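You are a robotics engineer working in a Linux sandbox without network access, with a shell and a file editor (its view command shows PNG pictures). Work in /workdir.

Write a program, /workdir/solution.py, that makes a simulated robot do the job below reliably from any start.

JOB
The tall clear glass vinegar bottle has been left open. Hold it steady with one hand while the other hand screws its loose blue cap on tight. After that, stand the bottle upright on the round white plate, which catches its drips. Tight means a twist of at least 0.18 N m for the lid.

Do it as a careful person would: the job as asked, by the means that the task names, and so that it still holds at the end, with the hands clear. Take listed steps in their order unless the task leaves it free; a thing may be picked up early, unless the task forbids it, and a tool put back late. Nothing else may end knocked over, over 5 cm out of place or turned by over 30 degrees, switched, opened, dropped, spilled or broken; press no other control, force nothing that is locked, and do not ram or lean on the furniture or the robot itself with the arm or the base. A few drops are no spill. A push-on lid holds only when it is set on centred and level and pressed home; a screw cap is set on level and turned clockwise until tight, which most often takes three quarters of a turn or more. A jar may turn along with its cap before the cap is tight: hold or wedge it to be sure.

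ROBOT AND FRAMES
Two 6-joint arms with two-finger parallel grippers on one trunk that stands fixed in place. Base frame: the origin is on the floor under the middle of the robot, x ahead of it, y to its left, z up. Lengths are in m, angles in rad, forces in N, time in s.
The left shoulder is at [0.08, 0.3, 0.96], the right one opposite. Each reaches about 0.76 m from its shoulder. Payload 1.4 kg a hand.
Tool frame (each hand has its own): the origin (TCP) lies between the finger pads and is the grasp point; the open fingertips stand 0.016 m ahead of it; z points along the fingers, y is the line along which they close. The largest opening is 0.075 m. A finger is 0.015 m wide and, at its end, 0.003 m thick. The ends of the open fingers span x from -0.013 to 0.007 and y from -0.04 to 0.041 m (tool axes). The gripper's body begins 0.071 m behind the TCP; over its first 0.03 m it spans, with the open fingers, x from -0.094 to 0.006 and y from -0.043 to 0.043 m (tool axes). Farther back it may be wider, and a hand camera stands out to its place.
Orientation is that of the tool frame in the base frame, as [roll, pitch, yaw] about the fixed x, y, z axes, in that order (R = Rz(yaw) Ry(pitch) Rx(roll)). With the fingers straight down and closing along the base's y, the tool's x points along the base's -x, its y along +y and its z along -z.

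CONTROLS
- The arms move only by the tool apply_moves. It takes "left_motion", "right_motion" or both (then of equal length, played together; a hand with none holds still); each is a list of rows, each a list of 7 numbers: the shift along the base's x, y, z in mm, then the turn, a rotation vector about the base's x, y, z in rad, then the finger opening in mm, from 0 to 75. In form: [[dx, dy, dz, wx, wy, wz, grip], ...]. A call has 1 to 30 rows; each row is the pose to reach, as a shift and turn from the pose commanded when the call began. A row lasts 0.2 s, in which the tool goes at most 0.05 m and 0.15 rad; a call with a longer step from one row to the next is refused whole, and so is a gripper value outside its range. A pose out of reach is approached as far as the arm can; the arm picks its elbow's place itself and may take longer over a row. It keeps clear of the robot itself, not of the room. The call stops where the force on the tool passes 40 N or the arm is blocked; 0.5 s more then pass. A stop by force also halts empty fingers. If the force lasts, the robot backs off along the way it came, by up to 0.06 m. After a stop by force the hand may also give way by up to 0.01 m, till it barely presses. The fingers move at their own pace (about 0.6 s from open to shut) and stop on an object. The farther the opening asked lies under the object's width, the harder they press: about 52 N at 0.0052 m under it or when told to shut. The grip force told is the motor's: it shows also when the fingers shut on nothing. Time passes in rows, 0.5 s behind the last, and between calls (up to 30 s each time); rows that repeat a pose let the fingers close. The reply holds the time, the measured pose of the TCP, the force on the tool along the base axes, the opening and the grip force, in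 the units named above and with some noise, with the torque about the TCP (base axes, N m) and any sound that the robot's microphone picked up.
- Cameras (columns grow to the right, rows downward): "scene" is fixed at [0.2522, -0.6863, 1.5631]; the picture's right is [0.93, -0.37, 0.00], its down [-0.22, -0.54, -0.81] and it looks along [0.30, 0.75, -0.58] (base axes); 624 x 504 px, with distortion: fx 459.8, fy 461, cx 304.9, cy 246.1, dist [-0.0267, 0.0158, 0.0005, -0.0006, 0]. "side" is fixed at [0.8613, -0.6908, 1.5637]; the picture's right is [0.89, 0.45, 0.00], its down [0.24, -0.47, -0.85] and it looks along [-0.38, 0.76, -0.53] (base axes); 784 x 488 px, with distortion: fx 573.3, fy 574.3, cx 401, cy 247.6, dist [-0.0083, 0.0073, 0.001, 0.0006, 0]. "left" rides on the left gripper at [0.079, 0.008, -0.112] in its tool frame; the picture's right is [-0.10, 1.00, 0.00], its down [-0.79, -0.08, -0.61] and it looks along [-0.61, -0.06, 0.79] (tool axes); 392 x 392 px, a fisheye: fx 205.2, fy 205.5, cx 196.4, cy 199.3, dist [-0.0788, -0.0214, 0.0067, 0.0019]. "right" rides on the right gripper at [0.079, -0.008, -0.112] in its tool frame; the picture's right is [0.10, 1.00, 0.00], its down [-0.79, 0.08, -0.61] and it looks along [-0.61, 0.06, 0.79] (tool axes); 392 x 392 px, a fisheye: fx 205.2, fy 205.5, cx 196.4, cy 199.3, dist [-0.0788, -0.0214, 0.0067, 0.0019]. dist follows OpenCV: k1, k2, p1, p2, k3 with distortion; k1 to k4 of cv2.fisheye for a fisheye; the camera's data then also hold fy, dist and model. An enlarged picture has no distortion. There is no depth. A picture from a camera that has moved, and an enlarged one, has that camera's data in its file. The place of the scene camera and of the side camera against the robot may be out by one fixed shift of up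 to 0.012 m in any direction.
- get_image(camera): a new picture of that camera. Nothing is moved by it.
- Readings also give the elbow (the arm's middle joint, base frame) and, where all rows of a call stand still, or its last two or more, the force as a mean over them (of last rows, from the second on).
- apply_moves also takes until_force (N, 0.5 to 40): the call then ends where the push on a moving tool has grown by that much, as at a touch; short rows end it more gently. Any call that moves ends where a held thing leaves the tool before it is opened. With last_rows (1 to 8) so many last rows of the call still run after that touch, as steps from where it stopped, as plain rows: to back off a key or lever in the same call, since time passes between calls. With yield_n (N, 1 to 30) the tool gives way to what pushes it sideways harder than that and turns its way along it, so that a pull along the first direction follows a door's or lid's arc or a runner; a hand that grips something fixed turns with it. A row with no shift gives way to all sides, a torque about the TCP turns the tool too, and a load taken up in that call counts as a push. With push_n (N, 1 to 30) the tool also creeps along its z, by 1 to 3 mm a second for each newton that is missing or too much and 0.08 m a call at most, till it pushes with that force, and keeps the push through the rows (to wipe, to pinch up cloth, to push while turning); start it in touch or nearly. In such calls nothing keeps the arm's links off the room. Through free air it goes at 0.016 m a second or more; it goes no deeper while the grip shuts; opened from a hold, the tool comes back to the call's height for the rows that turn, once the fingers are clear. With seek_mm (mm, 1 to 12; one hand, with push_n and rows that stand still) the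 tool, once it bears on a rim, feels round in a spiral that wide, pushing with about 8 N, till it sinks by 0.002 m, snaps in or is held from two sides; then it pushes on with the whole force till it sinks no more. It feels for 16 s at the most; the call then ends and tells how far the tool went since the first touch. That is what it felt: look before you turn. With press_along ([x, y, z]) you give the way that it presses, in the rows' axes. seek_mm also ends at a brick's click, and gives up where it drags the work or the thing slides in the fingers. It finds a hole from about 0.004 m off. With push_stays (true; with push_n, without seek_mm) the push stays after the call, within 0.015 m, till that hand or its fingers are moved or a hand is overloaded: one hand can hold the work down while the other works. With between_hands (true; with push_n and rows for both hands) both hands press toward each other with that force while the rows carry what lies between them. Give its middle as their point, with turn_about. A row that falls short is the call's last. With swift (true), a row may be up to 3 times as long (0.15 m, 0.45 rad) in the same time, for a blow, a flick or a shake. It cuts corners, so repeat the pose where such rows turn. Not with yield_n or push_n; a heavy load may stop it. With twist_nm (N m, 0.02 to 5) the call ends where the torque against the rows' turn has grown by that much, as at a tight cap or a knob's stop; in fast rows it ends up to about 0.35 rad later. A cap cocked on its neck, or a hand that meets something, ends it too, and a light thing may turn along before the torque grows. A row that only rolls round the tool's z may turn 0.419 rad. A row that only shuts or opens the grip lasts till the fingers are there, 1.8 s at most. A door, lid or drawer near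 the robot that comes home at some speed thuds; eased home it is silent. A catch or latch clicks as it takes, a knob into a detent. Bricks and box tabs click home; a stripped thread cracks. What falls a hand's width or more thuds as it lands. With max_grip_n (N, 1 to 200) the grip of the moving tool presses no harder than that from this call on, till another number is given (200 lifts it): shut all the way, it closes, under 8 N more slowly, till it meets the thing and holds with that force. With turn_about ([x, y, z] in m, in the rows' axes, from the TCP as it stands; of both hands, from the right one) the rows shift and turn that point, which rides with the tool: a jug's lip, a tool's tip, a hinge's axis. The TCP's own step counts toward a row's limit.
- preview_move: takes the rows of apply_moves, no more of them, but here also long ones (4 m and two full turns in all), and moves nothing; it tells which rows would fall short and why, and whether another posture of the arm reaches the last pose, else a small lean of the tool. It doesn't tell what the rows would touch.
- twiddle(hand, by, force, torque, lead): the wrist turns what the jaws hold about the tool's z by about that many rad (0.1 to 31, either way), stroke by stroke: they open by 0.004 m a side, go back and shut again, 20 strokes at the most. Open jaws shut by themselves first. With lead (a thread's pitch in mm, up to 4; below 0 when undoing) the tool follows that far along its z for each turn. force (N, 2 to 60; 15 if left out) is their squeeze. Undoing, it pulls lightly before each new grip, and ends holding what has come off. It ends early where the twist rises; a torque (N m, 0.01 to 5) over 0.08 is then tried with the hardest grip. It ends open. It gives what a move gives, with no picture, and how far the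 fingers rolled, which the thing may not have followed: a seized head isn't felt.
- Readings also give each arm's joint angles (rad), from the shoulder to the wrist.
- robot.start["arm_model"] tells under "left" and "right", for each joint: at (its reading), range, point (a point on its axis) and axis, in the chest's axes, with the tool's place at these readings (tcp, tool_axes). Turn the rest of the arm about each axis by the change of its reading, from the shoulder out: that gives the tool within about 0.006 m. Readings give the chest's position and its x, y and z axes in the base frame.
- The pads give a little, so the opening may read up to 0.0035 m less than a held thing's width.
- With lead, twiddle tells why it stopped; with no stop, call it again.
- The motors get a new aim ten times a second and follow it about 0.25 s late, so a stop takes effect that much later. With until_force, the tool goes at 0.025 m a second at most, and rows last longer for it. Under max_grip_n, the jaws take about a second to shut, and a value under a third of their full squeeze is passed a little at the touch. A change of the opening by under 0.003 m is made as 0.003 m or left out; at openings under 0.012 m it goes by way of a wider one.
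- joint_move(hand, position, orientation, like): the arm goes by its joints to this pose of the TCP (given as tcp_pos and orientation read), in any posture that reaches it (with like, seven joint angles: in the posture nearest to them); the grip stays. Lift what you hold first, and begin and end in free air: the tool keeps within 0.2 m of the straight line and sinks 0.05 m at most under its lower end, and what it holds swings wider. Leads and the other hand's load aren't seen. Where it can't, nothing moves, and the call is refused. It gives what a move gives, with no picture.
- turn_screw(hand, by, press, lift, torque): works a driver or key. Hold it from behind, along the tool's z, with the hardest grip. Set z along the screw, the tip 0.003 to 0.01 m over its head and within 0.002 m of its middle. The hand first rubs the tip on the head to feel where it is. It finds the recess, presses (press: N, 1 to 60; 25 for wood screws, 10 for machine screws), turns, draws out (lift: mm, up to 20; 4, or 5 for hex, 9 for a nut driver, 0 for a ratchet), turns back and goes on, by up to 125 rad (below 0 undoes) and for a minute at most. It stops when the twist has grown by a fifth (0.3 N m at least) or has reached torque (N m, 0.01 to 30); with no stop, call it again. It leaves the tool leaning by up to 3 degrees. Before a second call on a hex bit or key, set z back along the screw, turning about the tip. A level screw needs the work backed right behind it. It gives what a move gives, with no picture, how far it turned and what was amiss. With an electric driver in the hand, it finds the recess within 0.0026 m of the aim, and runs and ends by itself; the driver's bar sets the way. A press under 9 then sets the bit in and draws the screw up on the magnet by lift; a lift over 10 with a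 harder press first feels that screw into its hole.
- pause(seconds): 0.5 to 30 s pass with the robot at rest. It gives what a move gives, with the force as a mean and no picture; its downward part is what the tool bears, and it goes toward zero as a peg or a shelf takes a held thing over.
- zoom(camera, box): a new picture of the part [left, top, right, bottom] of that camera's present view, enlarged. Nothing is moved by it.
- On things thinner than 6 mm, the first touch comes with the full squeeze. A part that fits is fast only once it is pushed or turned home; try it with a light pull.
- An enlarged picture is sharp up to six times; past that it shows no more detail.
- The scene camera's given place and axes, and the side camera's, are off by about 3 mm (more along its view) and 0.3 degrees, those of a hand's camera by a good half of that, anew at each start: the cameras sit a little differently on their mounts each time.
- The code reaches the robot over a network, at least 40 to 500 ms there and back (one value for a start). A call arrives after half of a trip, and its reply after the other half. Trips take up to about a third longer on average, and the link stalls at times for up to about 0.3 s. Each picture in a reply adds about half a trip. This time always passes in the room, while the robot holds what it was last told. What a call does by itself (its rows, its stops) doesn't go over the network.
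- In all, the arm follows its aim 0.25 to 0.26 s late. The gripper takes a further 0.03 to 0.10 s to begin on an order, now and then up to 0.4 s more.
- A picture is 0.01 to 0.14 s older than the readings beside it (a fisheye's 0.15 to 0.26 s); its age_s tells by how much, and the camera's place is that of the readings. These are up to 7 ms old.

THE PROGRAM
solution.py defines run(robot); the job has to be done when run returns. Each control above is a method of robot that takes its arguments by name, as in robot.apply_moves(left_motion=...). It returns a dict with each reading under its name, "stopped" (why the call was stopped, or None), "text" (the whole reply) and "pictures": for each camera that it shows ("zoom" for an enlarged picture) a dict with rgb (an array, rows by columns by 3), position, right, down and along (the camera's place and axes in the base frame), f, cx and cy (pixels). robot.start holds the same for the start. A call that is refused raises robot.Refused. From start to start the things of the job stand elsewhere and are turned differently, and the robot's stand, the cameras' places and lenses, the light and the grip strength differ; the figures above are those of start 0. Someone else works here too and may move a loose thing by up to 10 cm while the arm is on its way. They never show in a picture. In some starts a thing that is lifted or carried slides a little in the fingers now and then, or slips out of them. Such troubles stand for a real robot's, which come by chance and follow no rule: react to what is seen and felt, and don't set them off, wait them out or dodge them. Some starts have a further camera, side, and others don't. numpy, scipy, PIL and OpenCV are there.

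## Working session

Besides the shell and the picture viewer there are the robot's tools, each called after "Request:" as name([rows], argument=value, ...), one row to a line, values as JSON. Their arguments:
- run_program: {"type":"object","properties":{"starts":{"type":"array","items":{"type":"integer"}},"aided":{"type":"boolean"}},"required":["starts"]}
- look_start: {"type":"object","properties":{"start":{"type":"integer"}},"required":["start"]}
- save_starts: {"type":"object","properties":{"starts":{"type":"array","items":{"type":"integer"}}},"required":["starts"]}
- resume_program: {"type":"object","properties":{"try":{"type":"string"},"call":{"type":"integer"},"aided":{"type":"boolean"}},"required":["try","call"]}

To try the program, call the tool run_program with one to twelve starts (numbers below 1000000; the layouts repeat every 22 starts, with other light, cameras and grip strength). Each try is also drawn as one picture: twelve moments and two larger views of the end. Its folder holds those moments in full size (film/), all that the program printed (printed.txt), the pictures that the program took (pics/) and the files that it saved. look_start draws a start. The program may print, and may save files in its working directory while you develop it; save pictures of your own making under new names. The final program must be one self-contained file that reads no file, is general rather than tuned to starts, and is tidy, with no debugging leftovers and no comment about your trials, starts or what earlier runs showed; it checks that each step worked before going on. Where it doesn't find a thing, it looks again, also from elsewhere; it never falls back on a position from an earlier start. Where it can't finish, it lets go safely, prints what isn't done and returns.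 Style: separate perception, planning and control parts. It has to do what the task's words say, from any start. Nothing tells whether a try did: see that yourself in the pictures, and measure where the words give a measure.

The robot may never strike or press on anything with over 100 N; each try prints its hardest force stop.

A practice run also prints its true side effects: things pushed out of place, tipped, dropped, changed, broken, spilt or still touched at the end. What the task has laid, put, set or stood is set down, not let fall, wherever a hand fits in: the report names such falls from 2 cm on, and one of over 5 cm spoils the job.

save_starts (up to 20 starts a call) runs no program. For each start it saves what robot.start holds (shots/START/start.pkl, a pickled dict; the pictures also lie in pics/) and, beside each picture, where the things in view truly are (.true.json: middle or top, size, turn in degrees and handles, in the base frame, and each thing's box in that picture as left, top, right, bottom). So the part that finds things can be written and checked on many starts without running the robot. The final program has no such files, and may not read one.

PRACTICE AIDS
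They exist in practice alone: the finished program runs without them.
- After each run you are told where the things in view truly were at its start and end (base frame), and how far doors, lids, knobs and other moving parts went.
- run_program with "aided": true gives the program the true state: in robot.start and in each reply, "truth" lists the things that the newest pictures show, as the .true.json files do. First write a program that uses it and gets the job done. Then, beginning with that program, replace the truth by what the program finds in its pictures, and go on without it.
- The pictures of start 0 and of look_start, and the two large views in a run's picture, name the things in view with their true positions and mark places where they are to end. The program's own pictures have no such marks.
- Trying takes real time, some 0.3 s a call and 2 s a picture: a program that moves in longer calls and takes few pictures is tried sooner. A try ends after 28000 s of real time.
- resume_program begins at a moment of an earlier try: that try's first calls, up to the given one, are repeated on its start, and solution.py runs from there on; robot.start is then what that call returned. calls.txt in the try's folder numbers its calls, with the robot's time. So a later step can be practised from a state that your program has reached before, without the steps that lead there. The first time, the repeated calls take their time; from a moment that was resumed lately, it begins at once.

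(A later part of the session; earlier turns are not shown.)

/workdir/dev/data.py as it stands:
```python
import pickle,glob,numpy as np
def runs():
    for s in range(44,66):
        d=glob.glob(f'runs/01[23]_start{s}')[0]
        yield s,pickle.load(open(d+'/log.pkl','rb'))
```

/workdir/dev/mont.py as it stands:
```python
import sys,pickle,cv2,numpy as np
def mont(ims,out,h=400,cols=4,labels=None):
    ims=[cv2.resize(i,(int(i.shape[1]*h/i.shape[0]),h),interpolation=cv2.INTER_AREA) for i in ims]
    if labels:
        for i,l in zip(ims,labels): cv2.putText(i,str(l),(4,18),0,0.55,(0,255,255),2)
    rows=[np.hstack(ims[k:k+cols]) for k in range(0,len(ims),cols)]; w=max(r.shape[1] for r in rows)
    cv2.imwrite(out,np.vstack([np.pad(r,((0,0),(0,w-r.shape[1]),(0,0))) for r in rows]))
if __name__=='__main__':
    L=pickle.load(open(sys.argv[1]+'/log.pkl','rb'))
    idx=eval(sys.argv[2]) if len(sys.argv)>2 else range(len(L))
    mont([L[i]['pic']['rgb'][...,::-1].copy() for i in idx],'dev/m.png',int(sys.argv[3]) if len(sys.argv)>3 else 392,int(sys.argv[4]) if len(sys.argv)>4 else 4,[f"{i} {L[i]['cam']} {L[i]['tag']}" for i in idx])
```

```bash
cd /workdir && cat src/d_control.py
```

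```text
# ======================================================================================
# Control
# ======================================================================================


class Setback(Exception):
    """A step did not work; it may be tried again."""


class Blocked(Setback):
    """A move ended with the hand too far from its aim."""


class NotFound(Setback):
    """No camera shows a thing, from any lookout."""


def needed(value, lack):
    if value is None:
        raise Setback(lack)
    return value


class Link:
    """The robot's moves, and the readings of the latest one."""

    def __init__(self, robot):
        self.robot, self.readings = robot, robot.start

    def play(self, side, rows, **options):
        self.readings = self.robot.apply_moves(**{side + "_motion": rows}, **options)
        return self.readings["stopped"]

    def stay(self, side):
        """Command an arm to be where it is read to be."""
        now = self.readings
        self.readings = self.robot.joint_move(hand=side, position=now[side + "_tcp_pos"],
                                              orientation=now[side + "_orientation"], like=now[side + "_joint angles"])


class Calibration:
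    """A Kalman filter for the offsets between an arm's read joint angles and its true ones.

    Its state: six offsets, then the foot of the upright thing that the hand's camera watches.
    """

    SPREAD = np.radians([0.7, 0.7, 0.7, 3.5, 3.0, 3.0])
    DRIFT = np.radians([0.1, 0.2, 0.2, 0.5, 0.5, 0.5])   # for each radian that the joints move

    def __init__(self, linkage):
        self.linkage = linkage
        self.state = np.zeros(9)
        self.covariance = np.diag(np.append(self.SPREAD, [1.0, 1.0, 1.0]) ** 2)
        self.joints = None

    @property
    def offsets(self):
        return self.state[:6]

    @property
    def foot(self):
        return self.state[6:].copy()

    def watch(self, place, spread):
        """Begin anew on the leading coordinates of the watched foot that `place` gives."""
        for index, value in enumerate(place, 6):
            self.state[index] = value
            self.covariance[index] = self.covariance[:, index] = 0
            self.covariance[index, index] = spread ** 2

    def slopes(self, joints, point):
        """How the misfit of a seen point and of the seen vertical change with the state."""
        tool, motions = self.linkage.tool(joints + self.offsets)
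        shifts = motions[:3] + np.cross(motions[3:].T, point - tool.origin).T
        return np.block([[shifts, -np.eye(3)], [np.cross(motions[3:].T, UP).T[:2], np.zeros((2, 3))]])

    def doubt(self, joints):
        """Standard deviations of where the watched foot will be seen."""
        slopes = self.slopes(joints, self.foot)[:3]
        return np.sqrt(np.diag(slopes @ self.covariance @ slopes.T))

    def learn(self, joints, in_tool, height, noise, lean_noise):
        """Take in a thing's pose in the tool's frame, as measured `height` up its axis."""
        if self.joints is not None:
            self.covariance[:6, :6] += np.diag(self.DRIFT ** 2 * length(joints - self.joints))
        self.joints = joints
        seen = self.linkage.tool(joints + self.offsets)[0].carry(in_tool)
        misfit = np.append(seen.at(height) - self.foot - height * UP, seen.axis[:2])
        slopes = self.slopes(joints, seen.at(height))
        noises = np.diag([noise ** 2] * 3 + [lean_noise ** 2] * 2)
        expected = slopes @ self.covariance @ slopes.T + noises
        if misfit[:2] @ np.linalg.solve(expected[:2, :2], misfit[:2]) > 12:
            self.watch(self.foot[:2], 0.1)
            expected = slopes @ self.covariance @ slopes.T + noises
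        gain = self.covariance @ slopes.T @ np.linalg.inv(expected)
        self.state = self.state - gain @ misfit
        self.covariance = self.covariance - gain @ expected @ gain.T


class Arm:
    """Moves one hand to true poses, making up for its joints' offsets, sag and friction."""

    ROW_TIME = 0.2
    STIFFNESS = np.array([80.0, 80.0, 80.0, 10.0, 10.0, 10.0])     # N m per rad
    FRICTION = np.array([3.5, 13.0, 9.0, 8.0, 5.0, 5.0]) * 1e-3    # lag of a sliding joint, rad
    REVERSAL = np.array([6.0, 2.5, 6.0, 8.0, 8.0, 6.0]) * 1e-3     # travel over which that lag turns round

    def __init__(self, link, side):
        self.link, self.side = link, side
        shoulder = np.array([0.06, 0.3 if side == "left" else -0.3, 0.0])
        self.linkage = Linkage(np.array(link.readings["chest position"]) + shoulder)
        self.calibration = Calibration(self.linkage)
        self.aim = self.read_pose       # the pose last commanded
        self.sag = np.zeros(6)          # the joints' steady lag behind their aim
        self.drag = np.zeros(6)         # -1 to 1: the way in which friction holds each joint back
        self.force = ZERO               # what the hand is to push with
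        self.opening = WIDE_OPEN

    def reading(self, name):
        return self.link.readings[f"{self.side}_{name}"]

    @property
    def read_pose(self):
        return Pose(np.array(self.reading("tcp_pos")),
                    Rotation.from_euler("xyz", self.reading("orientation")).as_matrix())

    @property
    def joints(self):
        return self.linkage.joints(self.read_pose)

    @property
    def pose(self):
        return self.linkage.tool(self.joints + self.calibration.offsets)[0]

    @property
    def width(self):
        return self.reading("gripper_width")

    def joints_for(self, tool):
        return self.linkage.joints(tool, least_elbow=0.19) - self.calibration.offsets

    def slack(self, tools):
        """How far, in radians, the joints stay from their limits at these poses."""
        joints = np.array([self.joints_for(tool) for tool in tools])
        room = np.minimum(joints - Linkage.LOWEST, Linkage.HIGHEST - joints)
        room[:, 2] = np.minimum(0.5 * (joints[:, 2] - 0.22), room[:, 2])
        return float(room.min())

    def give(self, joints, force):
        """How far the joints yield when the hand pushes with this force."""
        return self.linkage.tool(joints)[1][:3].T @ force / self.STIFFNESS

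    @property
    def softness(self):
        """How far the hand yields to each newton from above or below."""
        return float(self.linkage.tool(self.joints)[1][2] @ self.give(self.joints, UP))

    def press(self, newtons):
        """A downward push, lessened where it would take the aim so far that the arm counts as blocked."""
        room = 0.055 - (self.pose.origin - self.read_pose.origin)[2]
        return -np.clip(room / self.softness, 0.3, newtons) * UP

    def route(self, goals, pivot, force, speed, turning):
        """Poses, a row apart, on which the point `pivot` of the tool goes straight to each goal in turn.

        Each comes with the share of the way to the first goal that is done.
        """
        route, start = [], self.pose
        for goal in goals:
            shift, turn = goal.place(pivot) - start.place(pivot), turn_between(start.axes, goal.axes)
            seconds = max(length(shift) / speed, length(turn) / turning, 0 if route else length(force - self.force) / 5)
            count, first = int(np.clip(np.ceil(seconds / self.ROW_TIME), 2, 24 - len(route))), not route
            for share in np.arange(1, count + 1) / count:
                axes = rotation(share * turn) @ start.axes
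                route.append((Pose(start.place(pivot) + share * shift - axes @ pivot, axes), share if first else 1.0))
            start = goal
        return route

    def aims(self, route, force, ease):
        """The poses to command so that the hand follows a route, and the joints' drag at its end."""
        joints, drag, aims = self.joints, self.drag.copy(), []
        strain = self.linkage.joints(self.aim) - joints - self.sag - self.FRICTION * drag - self.give(joints, self.force)
        for pose, share in route:
            step = self.joints_for(pose) - joints
            joints = joints + step
            drag += (np.sign(step) - drag) * (1 - np.exp(-np.abs(step) / self.REVERSAL))
            give = self.give(joints, self.force + share * (force - self.force))
            aims.append(joints + self.sag + self.FRICTION * drag + give + (1 - share) * strain)
        if ease:
            eased = aims[-1] + self.FRICTION * np.where(np.abs(give) > self.FRICTION, -0.5 * np.sign(give) - drag, 0)
            aims += [aims[-1], aims[-1], eased]
        return [self.linkage.tool(np.clip(aim, Linkage.LOWEST, Linkage.HIGHEST))[0] for aim in aims], drag

    def rows(self, aims):
        rows = []
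        for last, aim in zip([self.aim] + aims, aims):
            shift, turn = aim.origin - last.origin, turn_between(last.axes, aim.axes)
            count = int(max(length(shift) / 0.045, length(turn) / 0.14)) + 1
            for share in np.arange(1, count + 1) / count:
                rows.append([*(1000 * (last.origin + share * shift - self.aim.origin)).tolist(),
                             *turn_between(self.aim.axes, rotation(share * turn) @ last.axes).tolist(),
                             1000 * self.opening])
        return rows

    def move(self, goal=None, pivot=ZERO, force=None, via=(), speed=0.12, turning=0.45, rest=0,
             ease=False, free=True, **options):
        """Move straight to a goal, and end up pushing with `force`.

        With `ease`, the joints' friction is left to bear part of that force in the end.
        In `free` air, the lag that remains teaches the joints' sag.
        """
        before, force = self.joints, self.force if force is None else force
        aims, drag = self.aims(self.route([*via, goal or self.pose], pivot, force, speed, turning), force, ease)
        stopped = self.link.play(self.side, self.rows(aims + aims[-1:] * rest), **options)
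        if stopped:
            # The arm sinks or springs on after a stop, so that its aim is no longer known.
            self.aim, self.force, self.drag = self.read_pose, ZERO, np.zeros(6)
            self.link.stay(self.side)
            say("stayed", mm(self.read_pose.origin - self.aim.origin))
            raise (Blocked if "blocked" in stopped else Setback)(f"the {self.side} hand {stopped}")
        self.aim, self.force = aims[-1], force
        lag = self.linkage.joints(self.aim) - self.joints - self.give(self.joints, force)
        if free:
            travel = self.joints - before
            moved = 1 - np.exp(-np.abs(travel) / self.REVERSAL)
            likely = np.where((np.abs(drag) > 0.9) & (np.abs(travel) > 0.03), drag,
                              self.drag + (np.sign(travel) - self.drag) * moved)
            self.sag += 0.5 * moved * (lag - self.sag - self.FRICTION * likely)
            self.sag += 0.5 * (np.clip(self.sag, lag - 1.15 * self.FRICTION, lag + 1.15 * self.FRICTION) - self.sag)
        self.drag = np.clip((lag - self.sag) / self.FRICTION, -1.15, 1.15)

    def settle(self, goal, tolerance=0.0015, tries=3, pivot=ZERO, **manner):
        """Move, and correct till the hand is there."""
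        for _ in range(tries):
            self.move(goal, pivot, **manner)
            tool = self.pose
            if (length(tool.place(pivot) - goal.place(pivot)) < tolerance
                    and length(turn_between(tool.axes, goal.axes)) < 0.01 + 4 * tolerance):
                return

    def shut(self, squeeze):
        self.opening = 0.0
        self.move(rest=6, free=False, max_grip_n=squeeze)

    def open(self, opening):
        self.opening = opening
        self.move(force=ZERO, rest=3, free=False)
```

```bash
cd /workdir && cat src/e_job.py; cat dev/build.sh; cat dev/harness.py
```

```text
# ======================================================================================
# The hands' skills
# ======================================================================================


class Hand(Arm):
    """An arm that aims by its own camera."""

    LOOKOUTS = [(0.38, 0.31, 1.1), (0.38, 0.2, 1.16), (0.34, 0.38, 1.06)]  # the left hand's; the first is home
    PIVOT_HEIGHT = 0.0                  # the point of a held thing's axis that moves are about

    def __init__(self, link, side, scene):
        super().__init__(link, side)
        self.scene, self.camera = scene, Camera(link.robot, side, self)
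        self.mirror = 1 if side == "left" else -1
        self.bias = ZERO                # where this hand finds things, less where the scene has them
        self.held = None                # the held thing's pose in the tool's frame
        self.tilt = LEVEL_TILT          # the tool's tilt at which the held thing is upright

    @property
    def edge(self):
        return self.scene.edge + self.bias[0]

    def place_of(self, shape):
        return self.scene.places[shape.name] + self.bias

    def obstacles(self, *shapes):
        heights = {"bottle": BOTTLE_HEIGHT, "cap": CAP_HEIGHT, "plate": PLATE_HEIGHT}
        return [Obstacle(self.place_of(shape), shape.breadth, heights[shape.name])
                for shape in shapes if shape.name in self.scene.places]

    @property
    def pivot(self):
        return self.held.at(self.PIVOT_HEIGHT)

    @property
    def held_foot(self):
        return self.pose.carry(self.held).foot(self.PIVOT_HEIGHT)

    def placing(self, foot, heading):
        """The tool's pose at which the held thing is upright with its foot at `foot`."""
        axes = tool_axes(heading, self.tilt)
        return Pose(foot + self.PIVOT_HEIGHT * UP - axes @ self.pivot, axes)

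    def go_to_lookout(self, index=0):
        place = np.array(self.LOOKOUTS[index]) * [1, self.mirror, 1]
        self.move(Pose(place, tool_axes(-20 * self.mirror, 58)), force=ZERO, rest=1)

    def unfold(self):
        """Rise in front of the counter, and turn the camera toward it."""
        if tilt_of(self.pose) < 30:
            self.move(Pose(self.pose.origin * FLAT + [-0.01, 0.0, 1.0], tool_axes(0, 5)))
        self.go_to_lookout()

    def watch(self, shape, spread):
        self.calibration.watch(self.place_of(shape)[:2], spread)

    def learn_from(self, shape, sighting):
        """Calibrate by a sighting, and give the thing's pose as it is then reckoned."""
        in_tool = self.pose.relative(sighting.pose)
        distance = length(in_tool.at(shape.middle) - self.camera.mount.origin)
        self.calibration.learn(self.joints, in_tool, shape.middle, 0.001 + 0.06 * distance ** 2,
                               0.02 if shape is BOTTLE else 0.05)
        return self.pose.carry(in_tool)

    def sight(self, shape):
        """The pose of the watched thing, looked for where it should be and then around there, or None."""
        spread = 3 * self.calibration.doubt(self.joints) + 0.008
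        for wider in (0.0, 0.13):
            sighting = self.camera.find(shape, self.calibration.foot, spread + wider * FLAT)
            if sighting:
                return self.learn_from(shape, sighting)
        return None

    def home_in(self, shape, plan, standoffs):
        """Near the watched thing in steps, with a look at each.  Gives its pose and the planned grip."""
        foot, last = self.calibration.foot, len(standoffs) - 1
        grip = plan(foot)
        stage = last if length(self.pose.origin - grip.origin) < 0.06 else 0
        for _ in range(3 * len(standoffs) + 2):
            self.settle(standoffs[stage](grip), tolerance=0.006, tries=2, rest=1)
            thing = needed(self.sight(shape), f"the {self.side} hand lost sight of the {shape.name}")
            shift, foot = thing.foot(shape.middle) - foot, thing.foot(shape.middle)
            if length((foot - self.scene.places[shape.name]) * FLAT) < 0.035:
                self.bias = (foot - self.scene.places[shape.name]) * FLAT
            self.scene.note(shape, foot - self.bias)
            if length(shift * FLAT) > 0.03:
                say("MOVED", shape.name, mm(shift))
                self.move(backed_off(self.pose, 0.04 * stage, 0.03))
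                grip, stage = plan(foot), 0
                continue
            grip = plan(foot) if stage == 0 else grip.shifted(shift)
            if stage == last and length(shift) < 0.006:
                return thing, grip
            stage = min(stage + 1, last)
        raise Setback(f"the {shape.name} could not be pinned down")


class BottleHand(Hand):
    """The left hand: takes, steadies and carries the bottle."""

    PIVOT_HEIGHT = BOTTLE_GRIP_HEIGHT
    FULL_SQUEEZE = 200

    def __init__(self, link, scene):
        super().__init__(link, "left", scene)
        self.weight = 4.0               # N; corrected with each lift
        self.heading = HOLDING_HEADING
        self.tilt_error = 0.0           # of the held bottle's lean as the camera sees it
        self.floor = None               # the counter's height by this hand's reckoning
        self.stood_at = None            # where the bottle was last seen or set standing

    @property
    def grips(self):
        return self.held is not None and 0.061 < self.width < 0.07

    def see_bottle(self, expected):
        """The pose of a bottle that is between the fingers or just before them."""
        sighting = fit_label(self.camera.look(), expected)
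        say("bottle in hand", mm(self.pose.local(sighting.pose.at(self.PIVOT_HEIGHT))), dg(sighting.pose.axis[:2]), round(sighting.support, 2), "foot", sighting.pose.foot(self.PIVOT_HEIGHT), "true", true_foot("bottle"), TRUTH.get("vinegar bottle", {}).get("tilt"))
        if sighting.support < LABEL.least_support:
            raise Setback("the bottle is not between the fingers")
        return sighting.pose

    def check_grip(self):
        """See how the bottle now lies in the fingers, for it may have slid."""
        gripped, last, self.held = self.grips, self.held, None
        if not gripped:
            raise Setback("the bottle has left the hand")
        held = self.pose.relative(self.see_bottle(self.pose.carry(last)))
        if held.local(ZERO)[2] > SHOULDER_HEIGHT:
            raise Setback("the bottle has slid down in the fingers")
        self.held, self.tilt = held, tilt_of(held) + self.tilt_error

    def take_bottle(self, stays):
        def plan(foot):
            grip = plan_bottle_grip(self, foot, self.obstacles(PLATE, CAP), stays)
            return needed(grip, "no grip on the bottle is free")

        self.watch(BOTTLE, 0.008)
        standoffs = [lambda grip, back=back, up=up: backed_off(grip, back, up)
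                     for back, up in ((0.19, 0.07), (0.12, 0.025), (0.065, 0.005))]
        bottle, grip = self.home_in(BOTTLE, plan, standoffs)
        self.heading = heading_of(grip)
        self.clasp(bottle, tilt_of(grip), (0.036, 0.0))
        on_plate = length((self.stood_at - self.place_of(PLATE)) * FLAT) < PLATE_RADIUS
        self.floor = self.stood_at[2] - PLATE_FLOOR * on_plate

    def clasp(self, bottle, tilt, standoffs):
        """Slide the open fingers round the standing bottle, centre them and shut them."""
        for back in standoffs:
            grip = bottle_grip(bottle.foot(self.PIVOT_HEIGHT), self.heading, tilt)
            self.settle(backed_off(grip, back, 0.0), tolerance=0.002, tries=2, speed=0.04, rest=1)
            bottle = self.see_bottle(bottle)
        aside = self.pose.local(bottle.at(self.PIVOT_HEIGHT))[1]
        if abs(aside) > 0.002:
            self.settle(self.pose.shifted(aside * self.pose.axes[:, 1]), tries=2, speed=0.02)
        self.shut(self.FULL_SQUEEZE)
        self.held = self.pose.relative(bottle)
        self.check_grip()
        self.tilt_error = float(np.clip(tilt_of(self.pose) - tilt_of(self.held), -2.5, 2.5))
        self.tilt = tilt_of(self.held) + self.tilt_error
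        self.stood_at = self.held_foot
        say("clasp", self.heading, tilt, self.width, self.reading("gripper_force"), "tilt", self.tilt, self.tilt_error, "bias", mm(self.bias))

    def hover(self, foot, heading):
        """Bring the bottle's foot to a point in the air: first to that height, then across.

        An arm that sags too far under the load counts as blocked once it is there.
        It then lets the bottle sink on to what is below, so that has to be flat.
        """
        for _ in range(3):
            risen = self.placing(self.held_foot * FLAT + foot[2] * UP, self.heading)
            self.heading = heading
            try:
                self.move(self.placing(foot, heading), self.pivot, self.weight * UP, [risen],
                          speed=0.07, turning=0.25, ease=True, free=False)
            except Blocked:
                self.move(rest=3, free=False)
                self.check_grip()
                say("SANK", mm(self.held_foot - foot))
                return
            short = foot[2] - self.held_foot[2]
            say("carry", mm(self.held_foot - foot), round(self.weight, 1), "lead", mm(self.aim.origin - self.read_pose.origin), mm(self.aim.origin - self.pose.origin), dg(length(turn_between(self.aim.axes, self.pose.axes))))
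            self.weight = float(np.clip(self.weight + 0.7 * short / self.softness, 2.0, 8.0))
            self.check_grip()
            if abs(foot[2] - self.held_foot[2]) < 0.005:
                return

    def carry(self, place, heading):
        """Take the bottle to just over a place on the counter or the plate."""
        self.check_grip()
        start, end = (point * FLAT + self.floor * UP for point in (self.held_foot, place))
        height = plan_carry_height(start, end, self.obstacles(PLATE, CAP)) * UP
        if self.held_foot[2] < (start + height)[2] - 0.008:
            self.hover(start + height, self.heading)
        self.hover(end + height, heading)

    def set_down(self, rise):
        """Lower the bottle on to what is `rise` above the counter, and open the hand.  Gives its pose."""
        foot = self.held_foot * FLAT + (self.floor + rise) * UP
        self.move(self.placing(foot - 0.004 * UP, self.heading), self.pivot, speed=0.025, free=False)
        self.move(self.placing(self.held_foot, self.heading), force=ZERO, free=False, rest=1)
        self.check_grip()
        say("down", mm(self.held_foot - foot))
        if self.held_foot[2] > foot[2] + 0.008:
            raise Setback("something is in the bottle's way")
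        bottle, self.held = self.pose.carry(self.held), None
        self.open(WIDE_OPEN)
        bottle = self.see_bottle(bottle)
        self.stood_at = bottle.foot(self.PIVOT_HEIGHT)
        self.scene.note(BOTTLE, self.stood_at - self.bias)
        return bottle

    def steady(self, other):
        """Hold the bottle standing where the other hand can work on its neck."""
        cap = self.place_of(CAP) if "cap" in self.scene.places else None
        if self.held is None:
            self.take_bottle(can_work_at(self, other, self.place_of(BOTTLE), HOLDING_HEADING, cap))
        bottle = self.held_foot
        if length(bottle - self.stood_at) > 0.005 or not can_work_at(self, other, bottle, self.heading, cap):
            spot = plan_work_spot(self, other, self.stood_at, cap, self.edge, self.obstacles(PLATE, CAP))
            say("work spot", spot, bottle)
            self.carry(needed(spot, "there is no room to work on the bottle"), HOLDING_HEADING)
            self.clasp(self.set_down(0.0), HOLDING_TILT, (0.0,))
        self.move(force=self.press(1.5), free=False)
        self.scene.note(BOTTLE, self.held_foot - self.bias)

    def align_with_scene(self):
        """Renew the bias by where the fixed cameras see the capped bottle's top."""
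        cap = self.held_foot + CAP_SEAT * UP
        seen = self.scene.see(CAP, cap - self.bias + (self.scene.height - self.floor) * UP)
        if seen is not None:
            self.bias = (cap - seen) * FLAT
        say("aligned", mm(self.bias), seen is not None)

    def let_go(self):
        """Open the hand on a bottle whose place in it is not known, once that stands on something flat.

        From the plate's slope it is first taken to the middle, even if the fingers have only its neck.
        """
        if self.width > 0.02:
            start = self.pose
            shift = (self.place_of(PLATE) - start.origin + GRIP_DEPTH * ahead(start)) * FLAT
            say("let go", self.width, mm(shift))
            if PLATE_PLAY < length(shift) < PLATE_RADIUS + BOTTLE_RADIUS:
                self.move(start.shifted(shift + CARRY_HEIGHT * UP), force=self.weight * UP,
                          via=[start.shifted(CARRY_HEIGHT * UP)], speed=0.05, free=False)
                self.move(start.shifted(shift - PLATE_HEIGHT * UP), force=ZERO, speed=0.025, free=False)
            self.move(force=self.press(1.0), free=False, rest=2)
            self.scene.note(BOTTLE, self.pose.origin - self.bias)
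        self.open(WIDE_OPEN)

    def withdraw(self):
        """Free the hand and take it home."""
        self.held = None
        if self.opening != WIDE_OPEN:
            self.let_go()
        if self.pose.origin[0] > 0.42:
            self.move(backed_off(self.pose, 0.08, 0.005), speed=0.04)
        self.go_to_lookout()

    def put_back(self):
        """Stand the bottle where it last stood, and go home."""
        try:
            if self.grips and length(self.held_foot - self.stood_at) > 0.005:
                self.carry(self.stood_at, self.heading)
                self.set_down(self.stood_at[2] - self.floor)
        finally:
            self.withdraw()


class CapState(Enum):
    """How far the cap has come; the values tell what is then still undone."""
    LOOSE = "the cap is not on the bottle"
    IN_HAND = "the cap has not been set on the bottle"
    ON_NECK = "the cap is not tight"
    TIGHT = ""


class CapHand(Hand):
    """The right hand: fetches the cap and screws it on."""

    PIVOT_HEIGHT = 0.004
    CARRYING_SQUEEZE, SCREWING_SQUEEZE = 20, 35     # N
    FIRM_TWIST = 0.37                   # N m: twice what is asked, as the joints' friction blurs the readings
    SEATED_RISE = 0.0015                # the most that a screwed-down cap is seen above its seat

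    def __init__(self, link, scene):
        super().__init__(link, "right", scene)
        self.cap = CapState.LOOSE
        self.heading = None             # at which the strokes begin
        self.taken_from = None          # the grip with which the cap was lifted off the counter

    @property
    def grips(self):
        return self.opening == 0 and 0.026 < self.width < 0.035

    def pinch(self, squeeze):
        self.shut(squeeze)
        say("pinch", self.width, self.reading("gripper_force"))
        if not self.grips:
            raise Setback("the fingers missed the cap")

    # --- Fetching the cap -------------------------------------------------------------

    def steep_grip(self, cap):
< truncated lines 310-447 >
... not go over the neck")

    # --- Screwing ---------------------------------------------------------------------

    def reach_round_cap(self, heading):
        """Swing the open fingers round the cap on the neck.  Gives how far the cap stands above its seat."""
        self.held = None
        self.open(STROKE_OPEN)
        grip = screwing_grip(self.calibration.foot, heading)
        for _ in range(3):
            self.move(grip, -GRIP_DEPTH * UP, turning=0.4, speed=0.03, rest=1)
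            bottle, view = self.see_neck(0.008)
            grip = screwing_grip(bottle.foot(CAPPED_NECK.middle), heading)
            if length(self.pose.origin - grip.origin) < 0.003:
                break
        say("regrip", mm(self.pose.origin - grip.origin), cap_rise(view, bottle), dg(bottle.axis[:2]), TRUTH.get("lid", {}).get("yaw"))
        cap = Pose.upright(bottle.foot(CAPPED_NECK.middle) + CAP_SEAT * UP)
        self.held, self.tilt = self.pose.relative(cap), LEVEL_TILT
        return cap_rise(view, bottle)

    def grip_cap_on_neck(self):
        self.pinch(self.SCREWING_SQUEEZE)
        self.held = self.held.shifted(-self.pivot * [0, 1, 0])

    def stroke(self, holder, push, twist):
        """Turn the cap clockwise, in small steps once it resists.  Gives the twist that both wrists then feel."""
        foot, turned, twists = self.held_foot, 0, [0.0]
        while turned < STROKE and twists[-1] < 1.35 * self.FIRM_TWIST and np.mean(twists[-2:]) < self.FIRM_TWIST:
            turned = min(turned + (3 if max(twist, twists[-1]) > 0.16 else 8), STROKE)
            self.move(self.placing(foot, self.heading - turned), self.pivot, self.press(push), turning=0.3, free=False)
            twists.append((self.reading("moment")[2] - holder.reading("moment")[2]) / 2)
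        say("stroke", turned, np.round(twists, 2), self.reading("moment")[2], holder.reading("moment")[2], self.width)
        if not holder.grips:
            raise Setback("the bottle has left the hand")
        return max(twists[-1], np.mean(twists[-2:]))

    def screw_cap_tight(self, holder):
        """Turn the cap till it resists firmly.  One that does so before it is down is askew, and comes off again."""
        if not self.grips:
            foot = self.come_to_neck()
            self.move(backed_off(screwing_grip(foot, self.heading), 0.05, 0.0))
            self.reach_round_cap(self.heading)
            self.grip_cap_on_neck()
        twist = 0.0
        for strokes in range(1, 11):
            twist = self.stroke(holder, 2.0 if strokes < 3 else 0.8, twist)
            rise = self.reach_round_cap(self.heading)
            if twist >= self.FIRM_TWIST:
                if needed(rise, "the ring under the cap is not seen") < self.SEATED_RISE:
                    self.cap = CapState.TIGHT
                    return
                break
            self.grip_cap_on_neck()
        self.take_cap_off(strokes + 1)
        raise Setback("the cap did not run down its thread")

    def take_cap_off(self, strokes):
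        last = self.heading - STROKE + 10
        for _ in range(strokes + 1):
            self.reach_round_cap(last)
            self.grip_cap_on_neck()
            self.move(self.placing(self.held_foot, self.heading), self.pivot, turning=0.3, free=False)
        foot = self.held_foot
        self.move(self.placing(foot + 0.025 * UP, self.heading), self.pivot, speed=0.02, free=False, rest=1)
        if self.held_foot[2] > foot[2] + 0.012 and self.grips:
            self.cap = CapState.IN_HAND

    # --- Leaving ----------------------------------------------------------------------

    def back_away(self):
        """Get clear of the things, with the cap if the hand is carrying that."""
        if self.cap is CapState.IN_HAND and not self.grips:
            self.cap = CapState.LOOSE
        if self.cap is not CapState.IN_HAND:
            self.held = None
            self.open(CAP_OPEN)
        if self.pose.origin[0] > 0.42:
            beside_cap = self.cap in (CapState.ON_NECK, CapState.TIGHT)
            self.move(backed_off(self.pose, 0.07, 0.03), via=[] if beside_cap else [self.pose.shifted(0.025 * UP)],
                      force=ZERO, speed=0.06)

    def withdraw(self):
        self.back_away()
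        self.go_to_lookout()

    def put_back(self):
        """Lay a carried cap where it was taken from, and go home."""
        if self.cap is CapState.IN_HAND and self.grips:
            above = self.taken_from.shifted(0.09 * UP)
            if length(self.pose.origin - above.origin) > 0.05:
                self.back_away()
            self.move(above, force=ZERO)
            foot = self.taken_from.origin * FLAT + self.calibration.foot[2] * UP
            self.move(self.placing(foot, heading_of(self.taken_from)), force=self.press(1.0), speed=0.04, free=False)
            self.scene.note(CAP, foot - self.bias)
            self.cap = CapState.LOOSE
        self.withdraw()


# ======================================================================================
# The job
# ======================================================================================


class Job:
    """The steps in their order.  After a setback, `carry_on` takes up what is still undone."""

    def __init__(self, robot):
        link = Link(robot)
        self.scene = Scene([Camera(robot, name) for name in ("scene", "side") if name in robot.start["pictures"]])
        self.left, self.right = BottleHand(link, self.scene), CapHand(link, self.scene)
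        self.steadied = False

    @property
    def undone(self):
        return " and ".join(filter(None, [self.right.cap.value, "the bottle is not known to stand on the plate"]))

    def get_ready(self):
        scene, hands = self.scene, (self.left, self.right)
        scene.survey()
        views = [camera.look() for camera in scene.cameras]
        for hand in hands:
            hand.unfold()
        if len(scene.places) < 2:
            scene.survey()
        height = needed(scene.height, "no camera shows the things")
        edge = counter_edge(views + [camera.look() for camera in scene.cameras], height)
        scene.edge = needed(edge or counter_edge([hand.camera.look() for hand in hands], height),
                            "the counter's edge is not seen")
        for hand in hands:
            hand.calibration.watch([0.0, 0.0, height], 0.006)
        say("ready", scene.height, scene.edge, scene.places, [mm(camera.shift) for camera in scene.cameras])

    def search(self, shape):
        """Find a thing; if need be, look with the free hands from other places, which also unblocks the view."""
        hands = [hand for hand in (self.right, self.left) if hand.held is None]
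        if self.scene.locate(shape):
            return
        for lookout in range(len(Hand.LOOKOUTS)):
            for hand in hands:
                if lookout == 0:
                    hand.withdraw()
                else:
                    hand.go_to_lookout(lookout)
            if self.scene.locate(shape, [hand.camera for hand in hands]):
                return
        raise NotFound(f"the {shape.name} is not found")

    def steady_bottle(self):
        if self.left.held is None:
            self.search(BOTTLE)
        self.scene.locate(PLATE)
        self.left.steady(self.right)
        self.steadied = True

    def close_bottle(self):
        right = self.right
        if right.cap is CapState.LOOSE:
            self.search(CAP)
            if not right.can_get_at_cap():
                self.steady_bottle()
            right.bring_cap_to_edge()
        if not self.steadied:
            self.steady_bottle()
        if right.cap is CapState.LOOSE:
            right.take_cap()
        if right.cap is CapState.IN_HAND:
            right.set_cap_on()
        right.screw_cap_tight(self.left)
        right.withdraw()

    def stand_bottle_on_plate(self):
        left, scene = self.left, self.scene
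        if left.held is None:
            if self.bottle_is_on_plate():
                return
            self.search(BOTTLE)
            left.take_bottle(stays=False)
        for _ in range(5):
            left.align_with_scene()
            scene.locate(PLATE)
            plate = left.place_of(PLATE) * FLAT + left.floor * UP
            say("plate", plate, mm(left.held_foot - plate))
            if length((left.held_foot - plate) * FLAT) < 0.011:
                break
            left.carry(plate, needed(plan_heading_at(left, plate, left.heading, left.tilt), "the plate is out of reach"))
        else:
            raise Setback("the bottle does not come over the plate")
        left.set_down(PLATE_FLOOR)
        left.withdraw()
        if not self.bottle_is_on_plate():
            raise Setback("the bottle is not seen standing in the plate's middle")

    def bottle_is_on_plate(self):
        """Whether the bottle, or else the cap on top of it, is seen upright over the plate's middle."""
        scene = self.scene
        scene.locate(PLATE)
        floor = scene.places["plate"] + PLATE_FLOOR * UP
        for shape, height in ((BOTTLE, 0.0), (CAP, CAP_SEAT)):
            seen = scene.see(shape, floor + height * UP)
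            if seen is not None:
                say("final", shape.name, mm(seen - floor))
                return length((seen - floor) * FLAT) < PLATE_PLAY
        return False

    def carry_on(self):
        if self.scene.edge is None:
            self.get_ready()
        for shape in (BOTTLE, PLATE):
            if shape.name not in self.scene.places:
                self.search(shape)
        if self.right.cap is not CapState.TIGHT:
            self.close_bottle()
        self.stand_bottle_on_plate()

    def recover(self, afresh):
        """Put things down and take the hands home.  The bottle stays in a sound grip, unless all begins `afresh`."""
        if self.scene.edge is not None:
            self.steadied = False
            self.right.put_back()
            if afresh or not self.left.grips:
                self.left.put_back()


ATTEMPTS, SEARCHES = 20, 3


def run(robot):
    job, setbacks = Job(robot), []
    while len(setbacks) < ATTEMPTS and sum(isinstance(setback, NotFound) for setback in setbacks) < SEARCHES:
        try:
            if setbacks:
                job.recover(afresh=len(setbacks) > 1 and setbacks[-1].args == setbacks[-2].args)
            job.carry_on()
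            print("Done: the cap is tight and the bottle stands on the plate.")
            return
        except (Setback, robot.Refused) as setback:
            setbacks.append(setback)
            print(f"Setback: {setback}.")
            say("SETBACK", traceback.format_exc()[-600:])
    for hand in (job.right, job.left):
        try:
            hand.put_back()
        except (Setback, robot.Refused) as trouble:
            print(f"The {hand.side} hand could not be freed: {trouble}.")
    print(f"Not done: {job.undone}.")
cd /workdir; cat src/*.py dev/harness.py > solution.py; echo "$1" >> solution.py; echo "run = _wrap(run)" >> solution.py; python3 -c "import solution"


# ---- development harness ----
import pickle, traceback
np.set_printoptions(precision=4, suppress=True, linewidth=200)
LOG = []; TRUTH = {}
class Spy:
    def __init__(s, robot):
        s.r = robot; s.start = dict(robot.start); s.Refused = robot.Refused; s.n = 0; s.last = robot.start
        if NO_SIDE: s.start['pictures'] = {k: v for k, v in s.start['pictures'].items() if k != 'side'}
        s.note(robot.start)
    def note(s, r):
        for t in r.get('truth', []) or []:
            if isinstance(t, dict): TRUTH[t['name']] = t
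    def __getattr__(s, name):
        def call(**kw):
            r = getattr(s.r, name)(**kw); s.n += 1; s.note(r); CALLS[0] = s.n
            if 'clock' in r: s.last = r; CALLS[1] = r['clock']
            if r.get('stopped'): say('STOPPED', r['stopped'], '|', r['left_gripper_width'], r['left_gripper_force'], r['right_gripper_width'], r['right_gripper_force'], r['text'][-200:].replace('\n', ' / '))
            if name == 'apply_moves':
                side = 'left' if 'left_motion' in kw else 'right'
                with open('moves.txt', 'a') as f: print(s.n, r['clock'], side, len(kw[side + '_motion']), np.round(kw[side + '_motion'][-1], 3), '->', r[side + '_tcp_pos'], r[side + '_joint angles'], r[side + '_ft_force'], r[side + '_gripper_width'], r[side + '_gripper_force'], file=f)
            for k in r:
                if 'sound' in k or 'heard' in k: say('SOUND', r[k])
            return r
        return call
CALLS = [0, 0]
def say(*a):
    with open('log.txt', 'a') as f: print(f'[{CALLS[0]} {CALLS[1]:.0f}s]', *a, file=f)
def mm(v): return np.round(np.asarray(v) * 1000, 1)
def dg(v): return np.degrees(v).round(1)
_look = Camera.look
def look(self, box=None):
    v = _look(self, box)
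    LOG.append(dict(cam=self.name, pic=v.lens, pose=(v.pose.origin, v.pose.axes), gains=self.gains, truth=dict(TRUTH), n=CALLS[0], tag=str(CALLS[0]), fits=[],
                    joints=self.arm.joints if self.arm else None, mount=(self.mount.origin, self.mount.axes) if self.arm else None))
    v.log = LOG[-1]
    return v
Camera.look = look
_fit = fit
def fit(view, shape, pose, slack, lean_spread=0.05, rounds=6):
    s = _fit(view, shape, pose, slack, lean_spread, rounds)
    if rounds > 2 and hasattr(view, 'log'): view.log['fits'].append((shape.name, s.pose.origin, s.pose.axes, s.support))
    return s
_find = Camera.find
NAMES = dict(cap='lid', held='lid', bottle='vinegar bottle', ring='vinegar bottle', label='vinegar bottle', plate='side plate')
def true_foot(name):
    t = TRUTH.get(NAMES[name])
    return None if t is None else np.array([*t['centre'][:2], t['foot_top_z'][0]])
def find(self, shape, middle, spread):
    s = _find(self, shape, middle, spread); T = true_foot(shape.name)
    say('find', self.name, shape.name, 'NONE' if s is None else f"{s.pose.origin} lean {dg(s.pose.axis[:2])} q {s.support:.2f} off {mm(s.pose.origin - middle)}" + ('' if T is None else f' err {mm(s.pose.origin - T)}'))
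    return s
Camera.find = find
_learn = Calibration.learn
def learn(self, joints, in_tool, height, noise, lean_noise):
    seen = self.linkage.tool(joints + self.offsets)[0].carry(in_tool); m = seen.at(height) - self.foot - height * UP
    _learn(self, joints, in_tool, height, noise, lean_noise)
    LOG[-1]['learn'] = (joints, in_tool.origin, in_tool.axes, height, noise, lean_noise)
    say('   learn misfit', mm(m), dg(seen.axis[:2]), 'offsets', dg(self.offsets), 'foot', self.foot)
Calibration.learn = learn
NO_SIDE = False
def _wrap(f):
    def run(robot):
        try: f(Spy(robot))
        except Exception: say(traceback.format_exc()); print('CRASH', traceback.format_exc()[-300:])
        finally: pickle.dump(LOG, open('log.pkl', 'wb'))
    return run
def note_lag(arm):
    with open('lags.txt', 'a') as f: print(CALLS[0], int(arm.side == 'left'), *arm.linkage.joints(arm.aim), *arm.joints, *arm.sag, *arm.reading('ft_force'), *arm.reading('moment'), file=f)
```

```bash
cd /workdir && sed -n 305,450p src/e_job.py; cat dev/load.py; cat dev/sum.py; cat dev/show.py; ls
```

```text
            raise Setback("the fingers missed the cap")

    # --- Fetching the cap -------------------------------------------------------------

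    def steep_grip(self, cap):
        return plan_steep_grip(self, cap, self.obstacles(BOTTLE, PLATE))

    def level_grip(self, cap):
        return plan_level_grip(self, cap, self.edge, self.obstacles(BOTTLE, PLATE))

    def can_get_at_cap(self):
        return bool(self.level_grip(self.place_of(CAP)) or self.steep_grip(self.place_of(CAP)))

    def well_above(self, pose):
        """Far enough from a pose near the counter that the doubt about the hand's height does no harm."""
        return backed_off(pose, 0.055, 0.03 + 2 * self.calibration.doubt(self.joints_for(pose))[2])

    def bring_cap_to_edge(self):
        """Fetch the cap with a steep grip, and lay it down where a level hand can take it."""
        self.opening = CAP_OPEN
        self.watch(CAP, 0.008)
        self.sight(CAP)
        if self.level_grip(self.calibration.foot):
            return
        cap, grip = self.home_in(CAP, lambda foot: needed(self.steep_grip(foot), "no grip on the cap is free"),
                                 [lambda grip: self.well_above(backed_off(grip, 0.005, 0.018)),
                                  lambda grip: backed_off(grip, 0.005, 0.018)])
        foot = cap.foot(CAP.middle)
        place = needed(plan_staging(self, grip, foot, self.edge, self.obstacles(BOTTLE, PLATE)),
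                       "there is no room for the cap near the edge")
        say("steep", heading_of(grip), tilt_of(grip), place, "bias", mm(self.bias))
        self.settle(grip, speed=0.04, rest=1)
        self.pinch(self.CARRYING_SQUEEZE)
        grip = self.pose
        self.move(grip.shifted(CARRY_HEIGHT * UP), speed=0.04)
        self.settle(grip.shifted(place - foot + CARRY_HEIGHT * UP), tolerance=0.004, tries=2, speed=0.08)
        if not self.grips:
            raise Setback("the cap has left the hand")
        self.move(grip.shifted(place - foot - 0.002 * UP), force=self.press(1.5), speed=0.03, free=False, rest=1)
        self.scene.note(CAP, place - self.bias)
        self.open(CAP_OPEN)
        self.move(backed_off(self.pose, 0.015, 0.03), speed=0.05, rest=1)
        self.watch(CAP, 0.004)
        self.scene.note(CAP, needed(self.sight(CAP), "the cap is not where it was laid").origin - self.bias)

    def take_cap(self):
        """Lift the cap from near the edge with a level hand."""
        def looking_down(grip):
            return Pose(backed_off(grip, 0.015, 0.035).origin, grip.axes @ rotation([0, np.radians(20), 0]))

        cap, grip = self.home_in(CAP, lambda foot: needed(self.level_grip(foot), "the cap is too far from the edge"),
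                                 [lambda grip: self.well_above(looking_down(grip)), looking_down])
        self.move(grip.shifted(0.012 * UP), speed=0.05)
        self.settle(grip, speed=0.04, rest=1)
        self.pinch(self.CARRYING_SQUEEZE)
        self.taken_from, self.tilt = self.pose, LEVEL_TILT
        self.held = self.pose.relative(Pose.upright(cap.foot(CAP.middle)))
        self.cap = CapState.IN_HAND
        del self.scene.places["cap"]
        self.move(self.pose.shifted(0.09 * UP), speed=0.08, rest=1)
        self.check_grip(self.camera.look(self.camera.box_on(self.held_foot + CAP.middle * UP, 0.032)))

    def check_grip(self, view):
        """See how the cap now lies in the fingers, for it may have slid or tipped."""
        sighting = fit_around(view, HELD_CAP, self.pose.carry(self.held), 0.006)
        say("in hand", mm(self.pose.relative(sighting.pose).origin), round(tilt_of(self.pose.relative(sighting.pose)), 1), dg(sighting.pose.axis[:2]), round(sighting.support, 2), self.width)
        held = self.pose.relative(sighting.pose)
        if not self.grips or sighting.support < HELD_CAP.least_support or abs(tilt_of(held) - LEVEL_TILT) > 12:
            raise Setback("the cap is not seen lying level in the fingers")
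        self.held = held
        if abs(tilt_of(held) - self.tilt) > 1.5:
            self.tilt += 0.7 * (tilt_of(held) - self.tilt)

    # --- Setting it on ----------------------------------------------------------------

    def see_neck(self, span, headroom=0.0):
        """The bottle's pose, by the cap on its neck or else by the ring there, and the picture that shows it."""
        shape = CAPPED_NECK if self.cap is CapState.ON_NECK else RING
        foot = self.calibration.foot
        for span in (span, span + 0.02):
            box = self.camera.box_on(foot + (BOTTLE_HEIGHT + headroom / 2) * UP, 0.03 + span + headroom / 2)
            view = self.camera.look(box)
            sighting = fit_around(view, shape, Pose.upright(foot), span)
            say(shape.name, round(sighting.support, 2))
            if sighting.support > shape.least_support:
                eye = self.pose.relative(view.pose)
                bottle = self.learn_from(shape, sighting)
                view.pose = self.pose.carry(eye)
                return bottle, view
        if shape is CAPPED_NECK and fit_around(view, RING, Pose.upright(foot), span).support > RING.least_support:
            self.cap = CapState.LOOSE
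        raise Setback(f"the bottle's {shape.name} is not seen")

    def come_to_neck(self):
        """Go to before and above the bottle's mouth.  Gives the bottle's foot."""
        self.watch(BOTTLE, 0.012)
        self.heading = plan_strokes(self, self.calibration.foot) or 56
        grip = grip_on(self.calibration.foot, BOTTLE_HEIGHT + 0.04, self.heading - STROKE / 2, LEVEL_TILT)
        self.move(backed_off(grip, 0.055, 0.0), rest=1)
        return self.see_neck(0.03)[0].foot(CAP_SEAT)

    def aim_cap(self, span):
        """The middle of the bottle's mouth, with the held cap seen anew in the same picture."""
        bottle, view = self.see_neck(span, max(self.held_foot[2] - self.calibration.foot[2] - BOTTLE_HEIGHT, 0.0))
        self.check_grip(view)
        mouth = bottle.foot(RING_HEIGHT) + BOTTLE_HEIGHT * UP
        say("  cap - mouth", mm(self.held_foot - mouth), "true", None if not TRUTH else mm(true_foot("cap") - true_foot("bottle") - BOTTLE_HEIGHT * UP), TRUTH.get("lid", {}).get("tilt"), TRUTH.get("vinegar bottle", {}).get("tilt"))
        return mouth

    def centre_cap(self, mouth, allowance):
        """Bring the cap to just over the mouth, staying the higher the farther aside it is.  Gives the mouth."""
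        for step in range(7):
            aside = length((self.held_foot - mouth - allowance) * FLAT)
            above = self.held_foot[2] - mouth[2]
            if step and above < 0.007 and aside < 0.0008 + 0.0002 * max(step - 2, 0):
                return mouth
            height = np.clip(0.8 * aside, 0.004, 0.025)
            risen = [self.pose.shifted((height - above) * UP)] if aside > 0.004 and above < 0.004 else []
            goal = self.placing(mouth + allowance + height * UP, self.heading)
            self.move(goal, self.pivot, via=risen, speed=0.03, rest=1)
            if length(self.pose.place(self.pivot) - goal.place(self.pivot)) > 0.0008:
                self.move(goal, self.pivot, speed=0.03, rest=1)
            mouth = self.aim_cap(0.006)
        raise Setback("the cap does not come over the bottle's mouth")

    def set_cap_on(self):
        """Centre the cap over the mouth and lower it; where it lands on the rim, lift it and aim anew."""
        mouth = self.come_to_neck() + BOTTLE_HEIGHT * UP
        self.move(self.placing(mouth + 0.024 * UP, self.heading), self.pivot, speed=0.06, rest=1)
        mouth, allowance = self.aim_cap(0.011), ZERO
        for _ in range(8):
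            mouth = self.centre_cap(mouth, allowance)
            self.move(self.placing(mouth + allowance - 0.01 * UP, self.heading), self.pivot, speed=0.015, free=False)
            self.move(force=self.press(2.0), free=False, rest=1)
            mouth = self.aim_cap(0.006)
            miss = self.held_foot - mouth
            if miss[2] < -0.006 and length(miss * FLAT) < 0.003:
                self.cap = CapState.ON_NECK
                return
            say("RIM")
            allowance = np.clip(allowance - 0.5 * miss * FLAT, -0.0015, 0.0015)
            self.move(self.pose.shifted((0.007 - miss[2]) * UP), force=ZERO, speed=0.03, free=False)
        raise Setback("the cap does not go over the neck")

    # --- Screwing ---------------------------------------------------------------------

import sys,pickle,glob,json,time; sys.path.insert(0,'/workdir/dev')
import numpy as np, cv2
np.set_printoptions(precision=4,suppress=True,linewidth=200)
exec(''.join(open(f).read() for f in sorted(glob.glob('/workdir/src/*.py'))))
from data import runs
from mont import mont
def foot(t,n): return np.array([*t[n]['centre'][:2],0.91])
def overlay(v,shape,pose,S=2,crop=True,flip=False):
    im=cv2.resize(v.lens['rgb'][...,::-1],None,fx=S,fy=S,interpolation=cv2.INTER_CUBIC)
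    P,N=shape.outline(v,pose); uv=v.project(P); off,ok=find_edges(v,shape,uv,N,2)
    for u,n,o,k in zip(uv,N,off,ok):
        cv2.circle(im,tuple(np.round((u+.5)*S-.5).astype(int)),1,(0,255,0) if k and abs(o)<1 else (0,0,255),-1)
    if crop:
        c=((uv.min(0)+uv.max(0))/2*S).astype(int); h=int(np.ptp(uv,axis=0).max()*S*.62)+4
        im=cv2.getRectSubPix(im,(2*h,2*h),(float(c[0]),float(c[1])))
    return im[::-1,::-1].copy() if flip else im
def shots(ids=range(40)):
    for i in ids:
        s=pickle.load(open(f'/workdir/shots/{i}/start.pkl','rb')); th={}
        for f in glob.glob(f'/workdir/shots/{i}/pics/*.true.json'):
            for t in json.load(open(f))['things']: th[t['name']]=t
        yield i,s,th
def gains(L,cam): return white_balance([l for l in L if l['cam']==cam][0]['pic'])
import sys,glob,re
for d in sorted(glob.glob(f'/workdir/runs/{sys.argv[1]}_start*'),key=lambda d:int(d.split('start')[1])):
    T=open(d+'/log.txt').read().splitlines(); g=lambda k:[l for l in T if k in l]
    st=g('] stroke'); last=re.search(r'stroke (\d+) \[(.*?)\]',st[-1]) if st else None
    free=max([float(x) for l in st[:4] for x in re.search(r'\[([^\]]*)\] [-\d]',l.split('stroke')[1]).group(1).split()] or [0])
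    tilts=[float(l.split('] ')[2].split()[0]) for l in T if re.search(r's\] in hand',l)]
    rg=g('regrip'); fin=g('final')
    print(d.split('/')[-1],'strokes',len(st),last and (last.group(1),last.group(2).split()[-3:]),'free',free,'rise',rg and rg[-1].split('] ')[2][:6],'rim',len(g('RIM')),'aims',len(g('cap - mouth')),'tilt',tilts and (min(tilts),max(tilts)),'sank',len(g('SANK')),'moved',len(g('MOVED')),'setb',len(g('SETBACK')),'none',len(g('NONE')),fin and fin[-1].split('final')[1])
from load import *
SH={s.name:s for s in(CAP,HELD_CAP,RING,BOTTLE,LABEL,PLATE)}
def best_fits(l):
    b={}
    for n,o,ax,q in l['fits']:
        if n not in b or q>=b[n][1]: b[n]=(Pose(o,ax),q)
    return b
def draw(l,crop=True):
    v=View(l['pic'],l['gains'],Pose(*l['pose'])); S=2; im=cv2.resize(v.lens['rgb'][...,::-1],None,fx=S,fy=S,interpolation=cv2.INTER_CUBIC); U=[]
    for n,(pose,q) in best_fits(l).items():
        P,N=SH[n].outline(v,pose); uv=v.project(P); off,ok=find_edges(v,SH[n],uv,N,2); U.append(uv)
        for u,o,k in zip(uv,off,ok): cv2.circle(im,tuple(int(x) for x in np.clip(np.round((u+.5)*S-.5),-9,9999)),2,(0,255,0) if k and abs(o)<1 else (0,0,255),-1)
    if crop and U:
        uv=np.concatenate(U); c=(uv.min(0)+uv.max(0))/2*S; h=min(int(np.ptp(uv,axis=0).max()*S*.65)+10,600); im=cv2.getRectSubPix(im,(2*h,2*h),(float(c[0]),float(c[1])))
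    return im[::-1,::-1].copy() if l['cam'] in('left','right') else im
if __name__=='__main__':
    ims=[];lab=[]; h=int(sys.argv[1]); cols=int(sys.argv[2])
    for a in sys.argv[3:]:
        d,ns=a.split(':'); L=pickle.load(open(glob.glob(f'runs/{d}')[0]+'/log.pkl','rb'))
        for n in ns.split(','):
            for l in L:
                if l['n']==int(n.strip('f')): ims.append(draw(l,'f' not in n)); lab.append(f"{d[-4:]} {n}")
    mont(ims,'dev/m.png',h,cols,lab)
dev
pics
runs
shots
solution.py
src
start0
```

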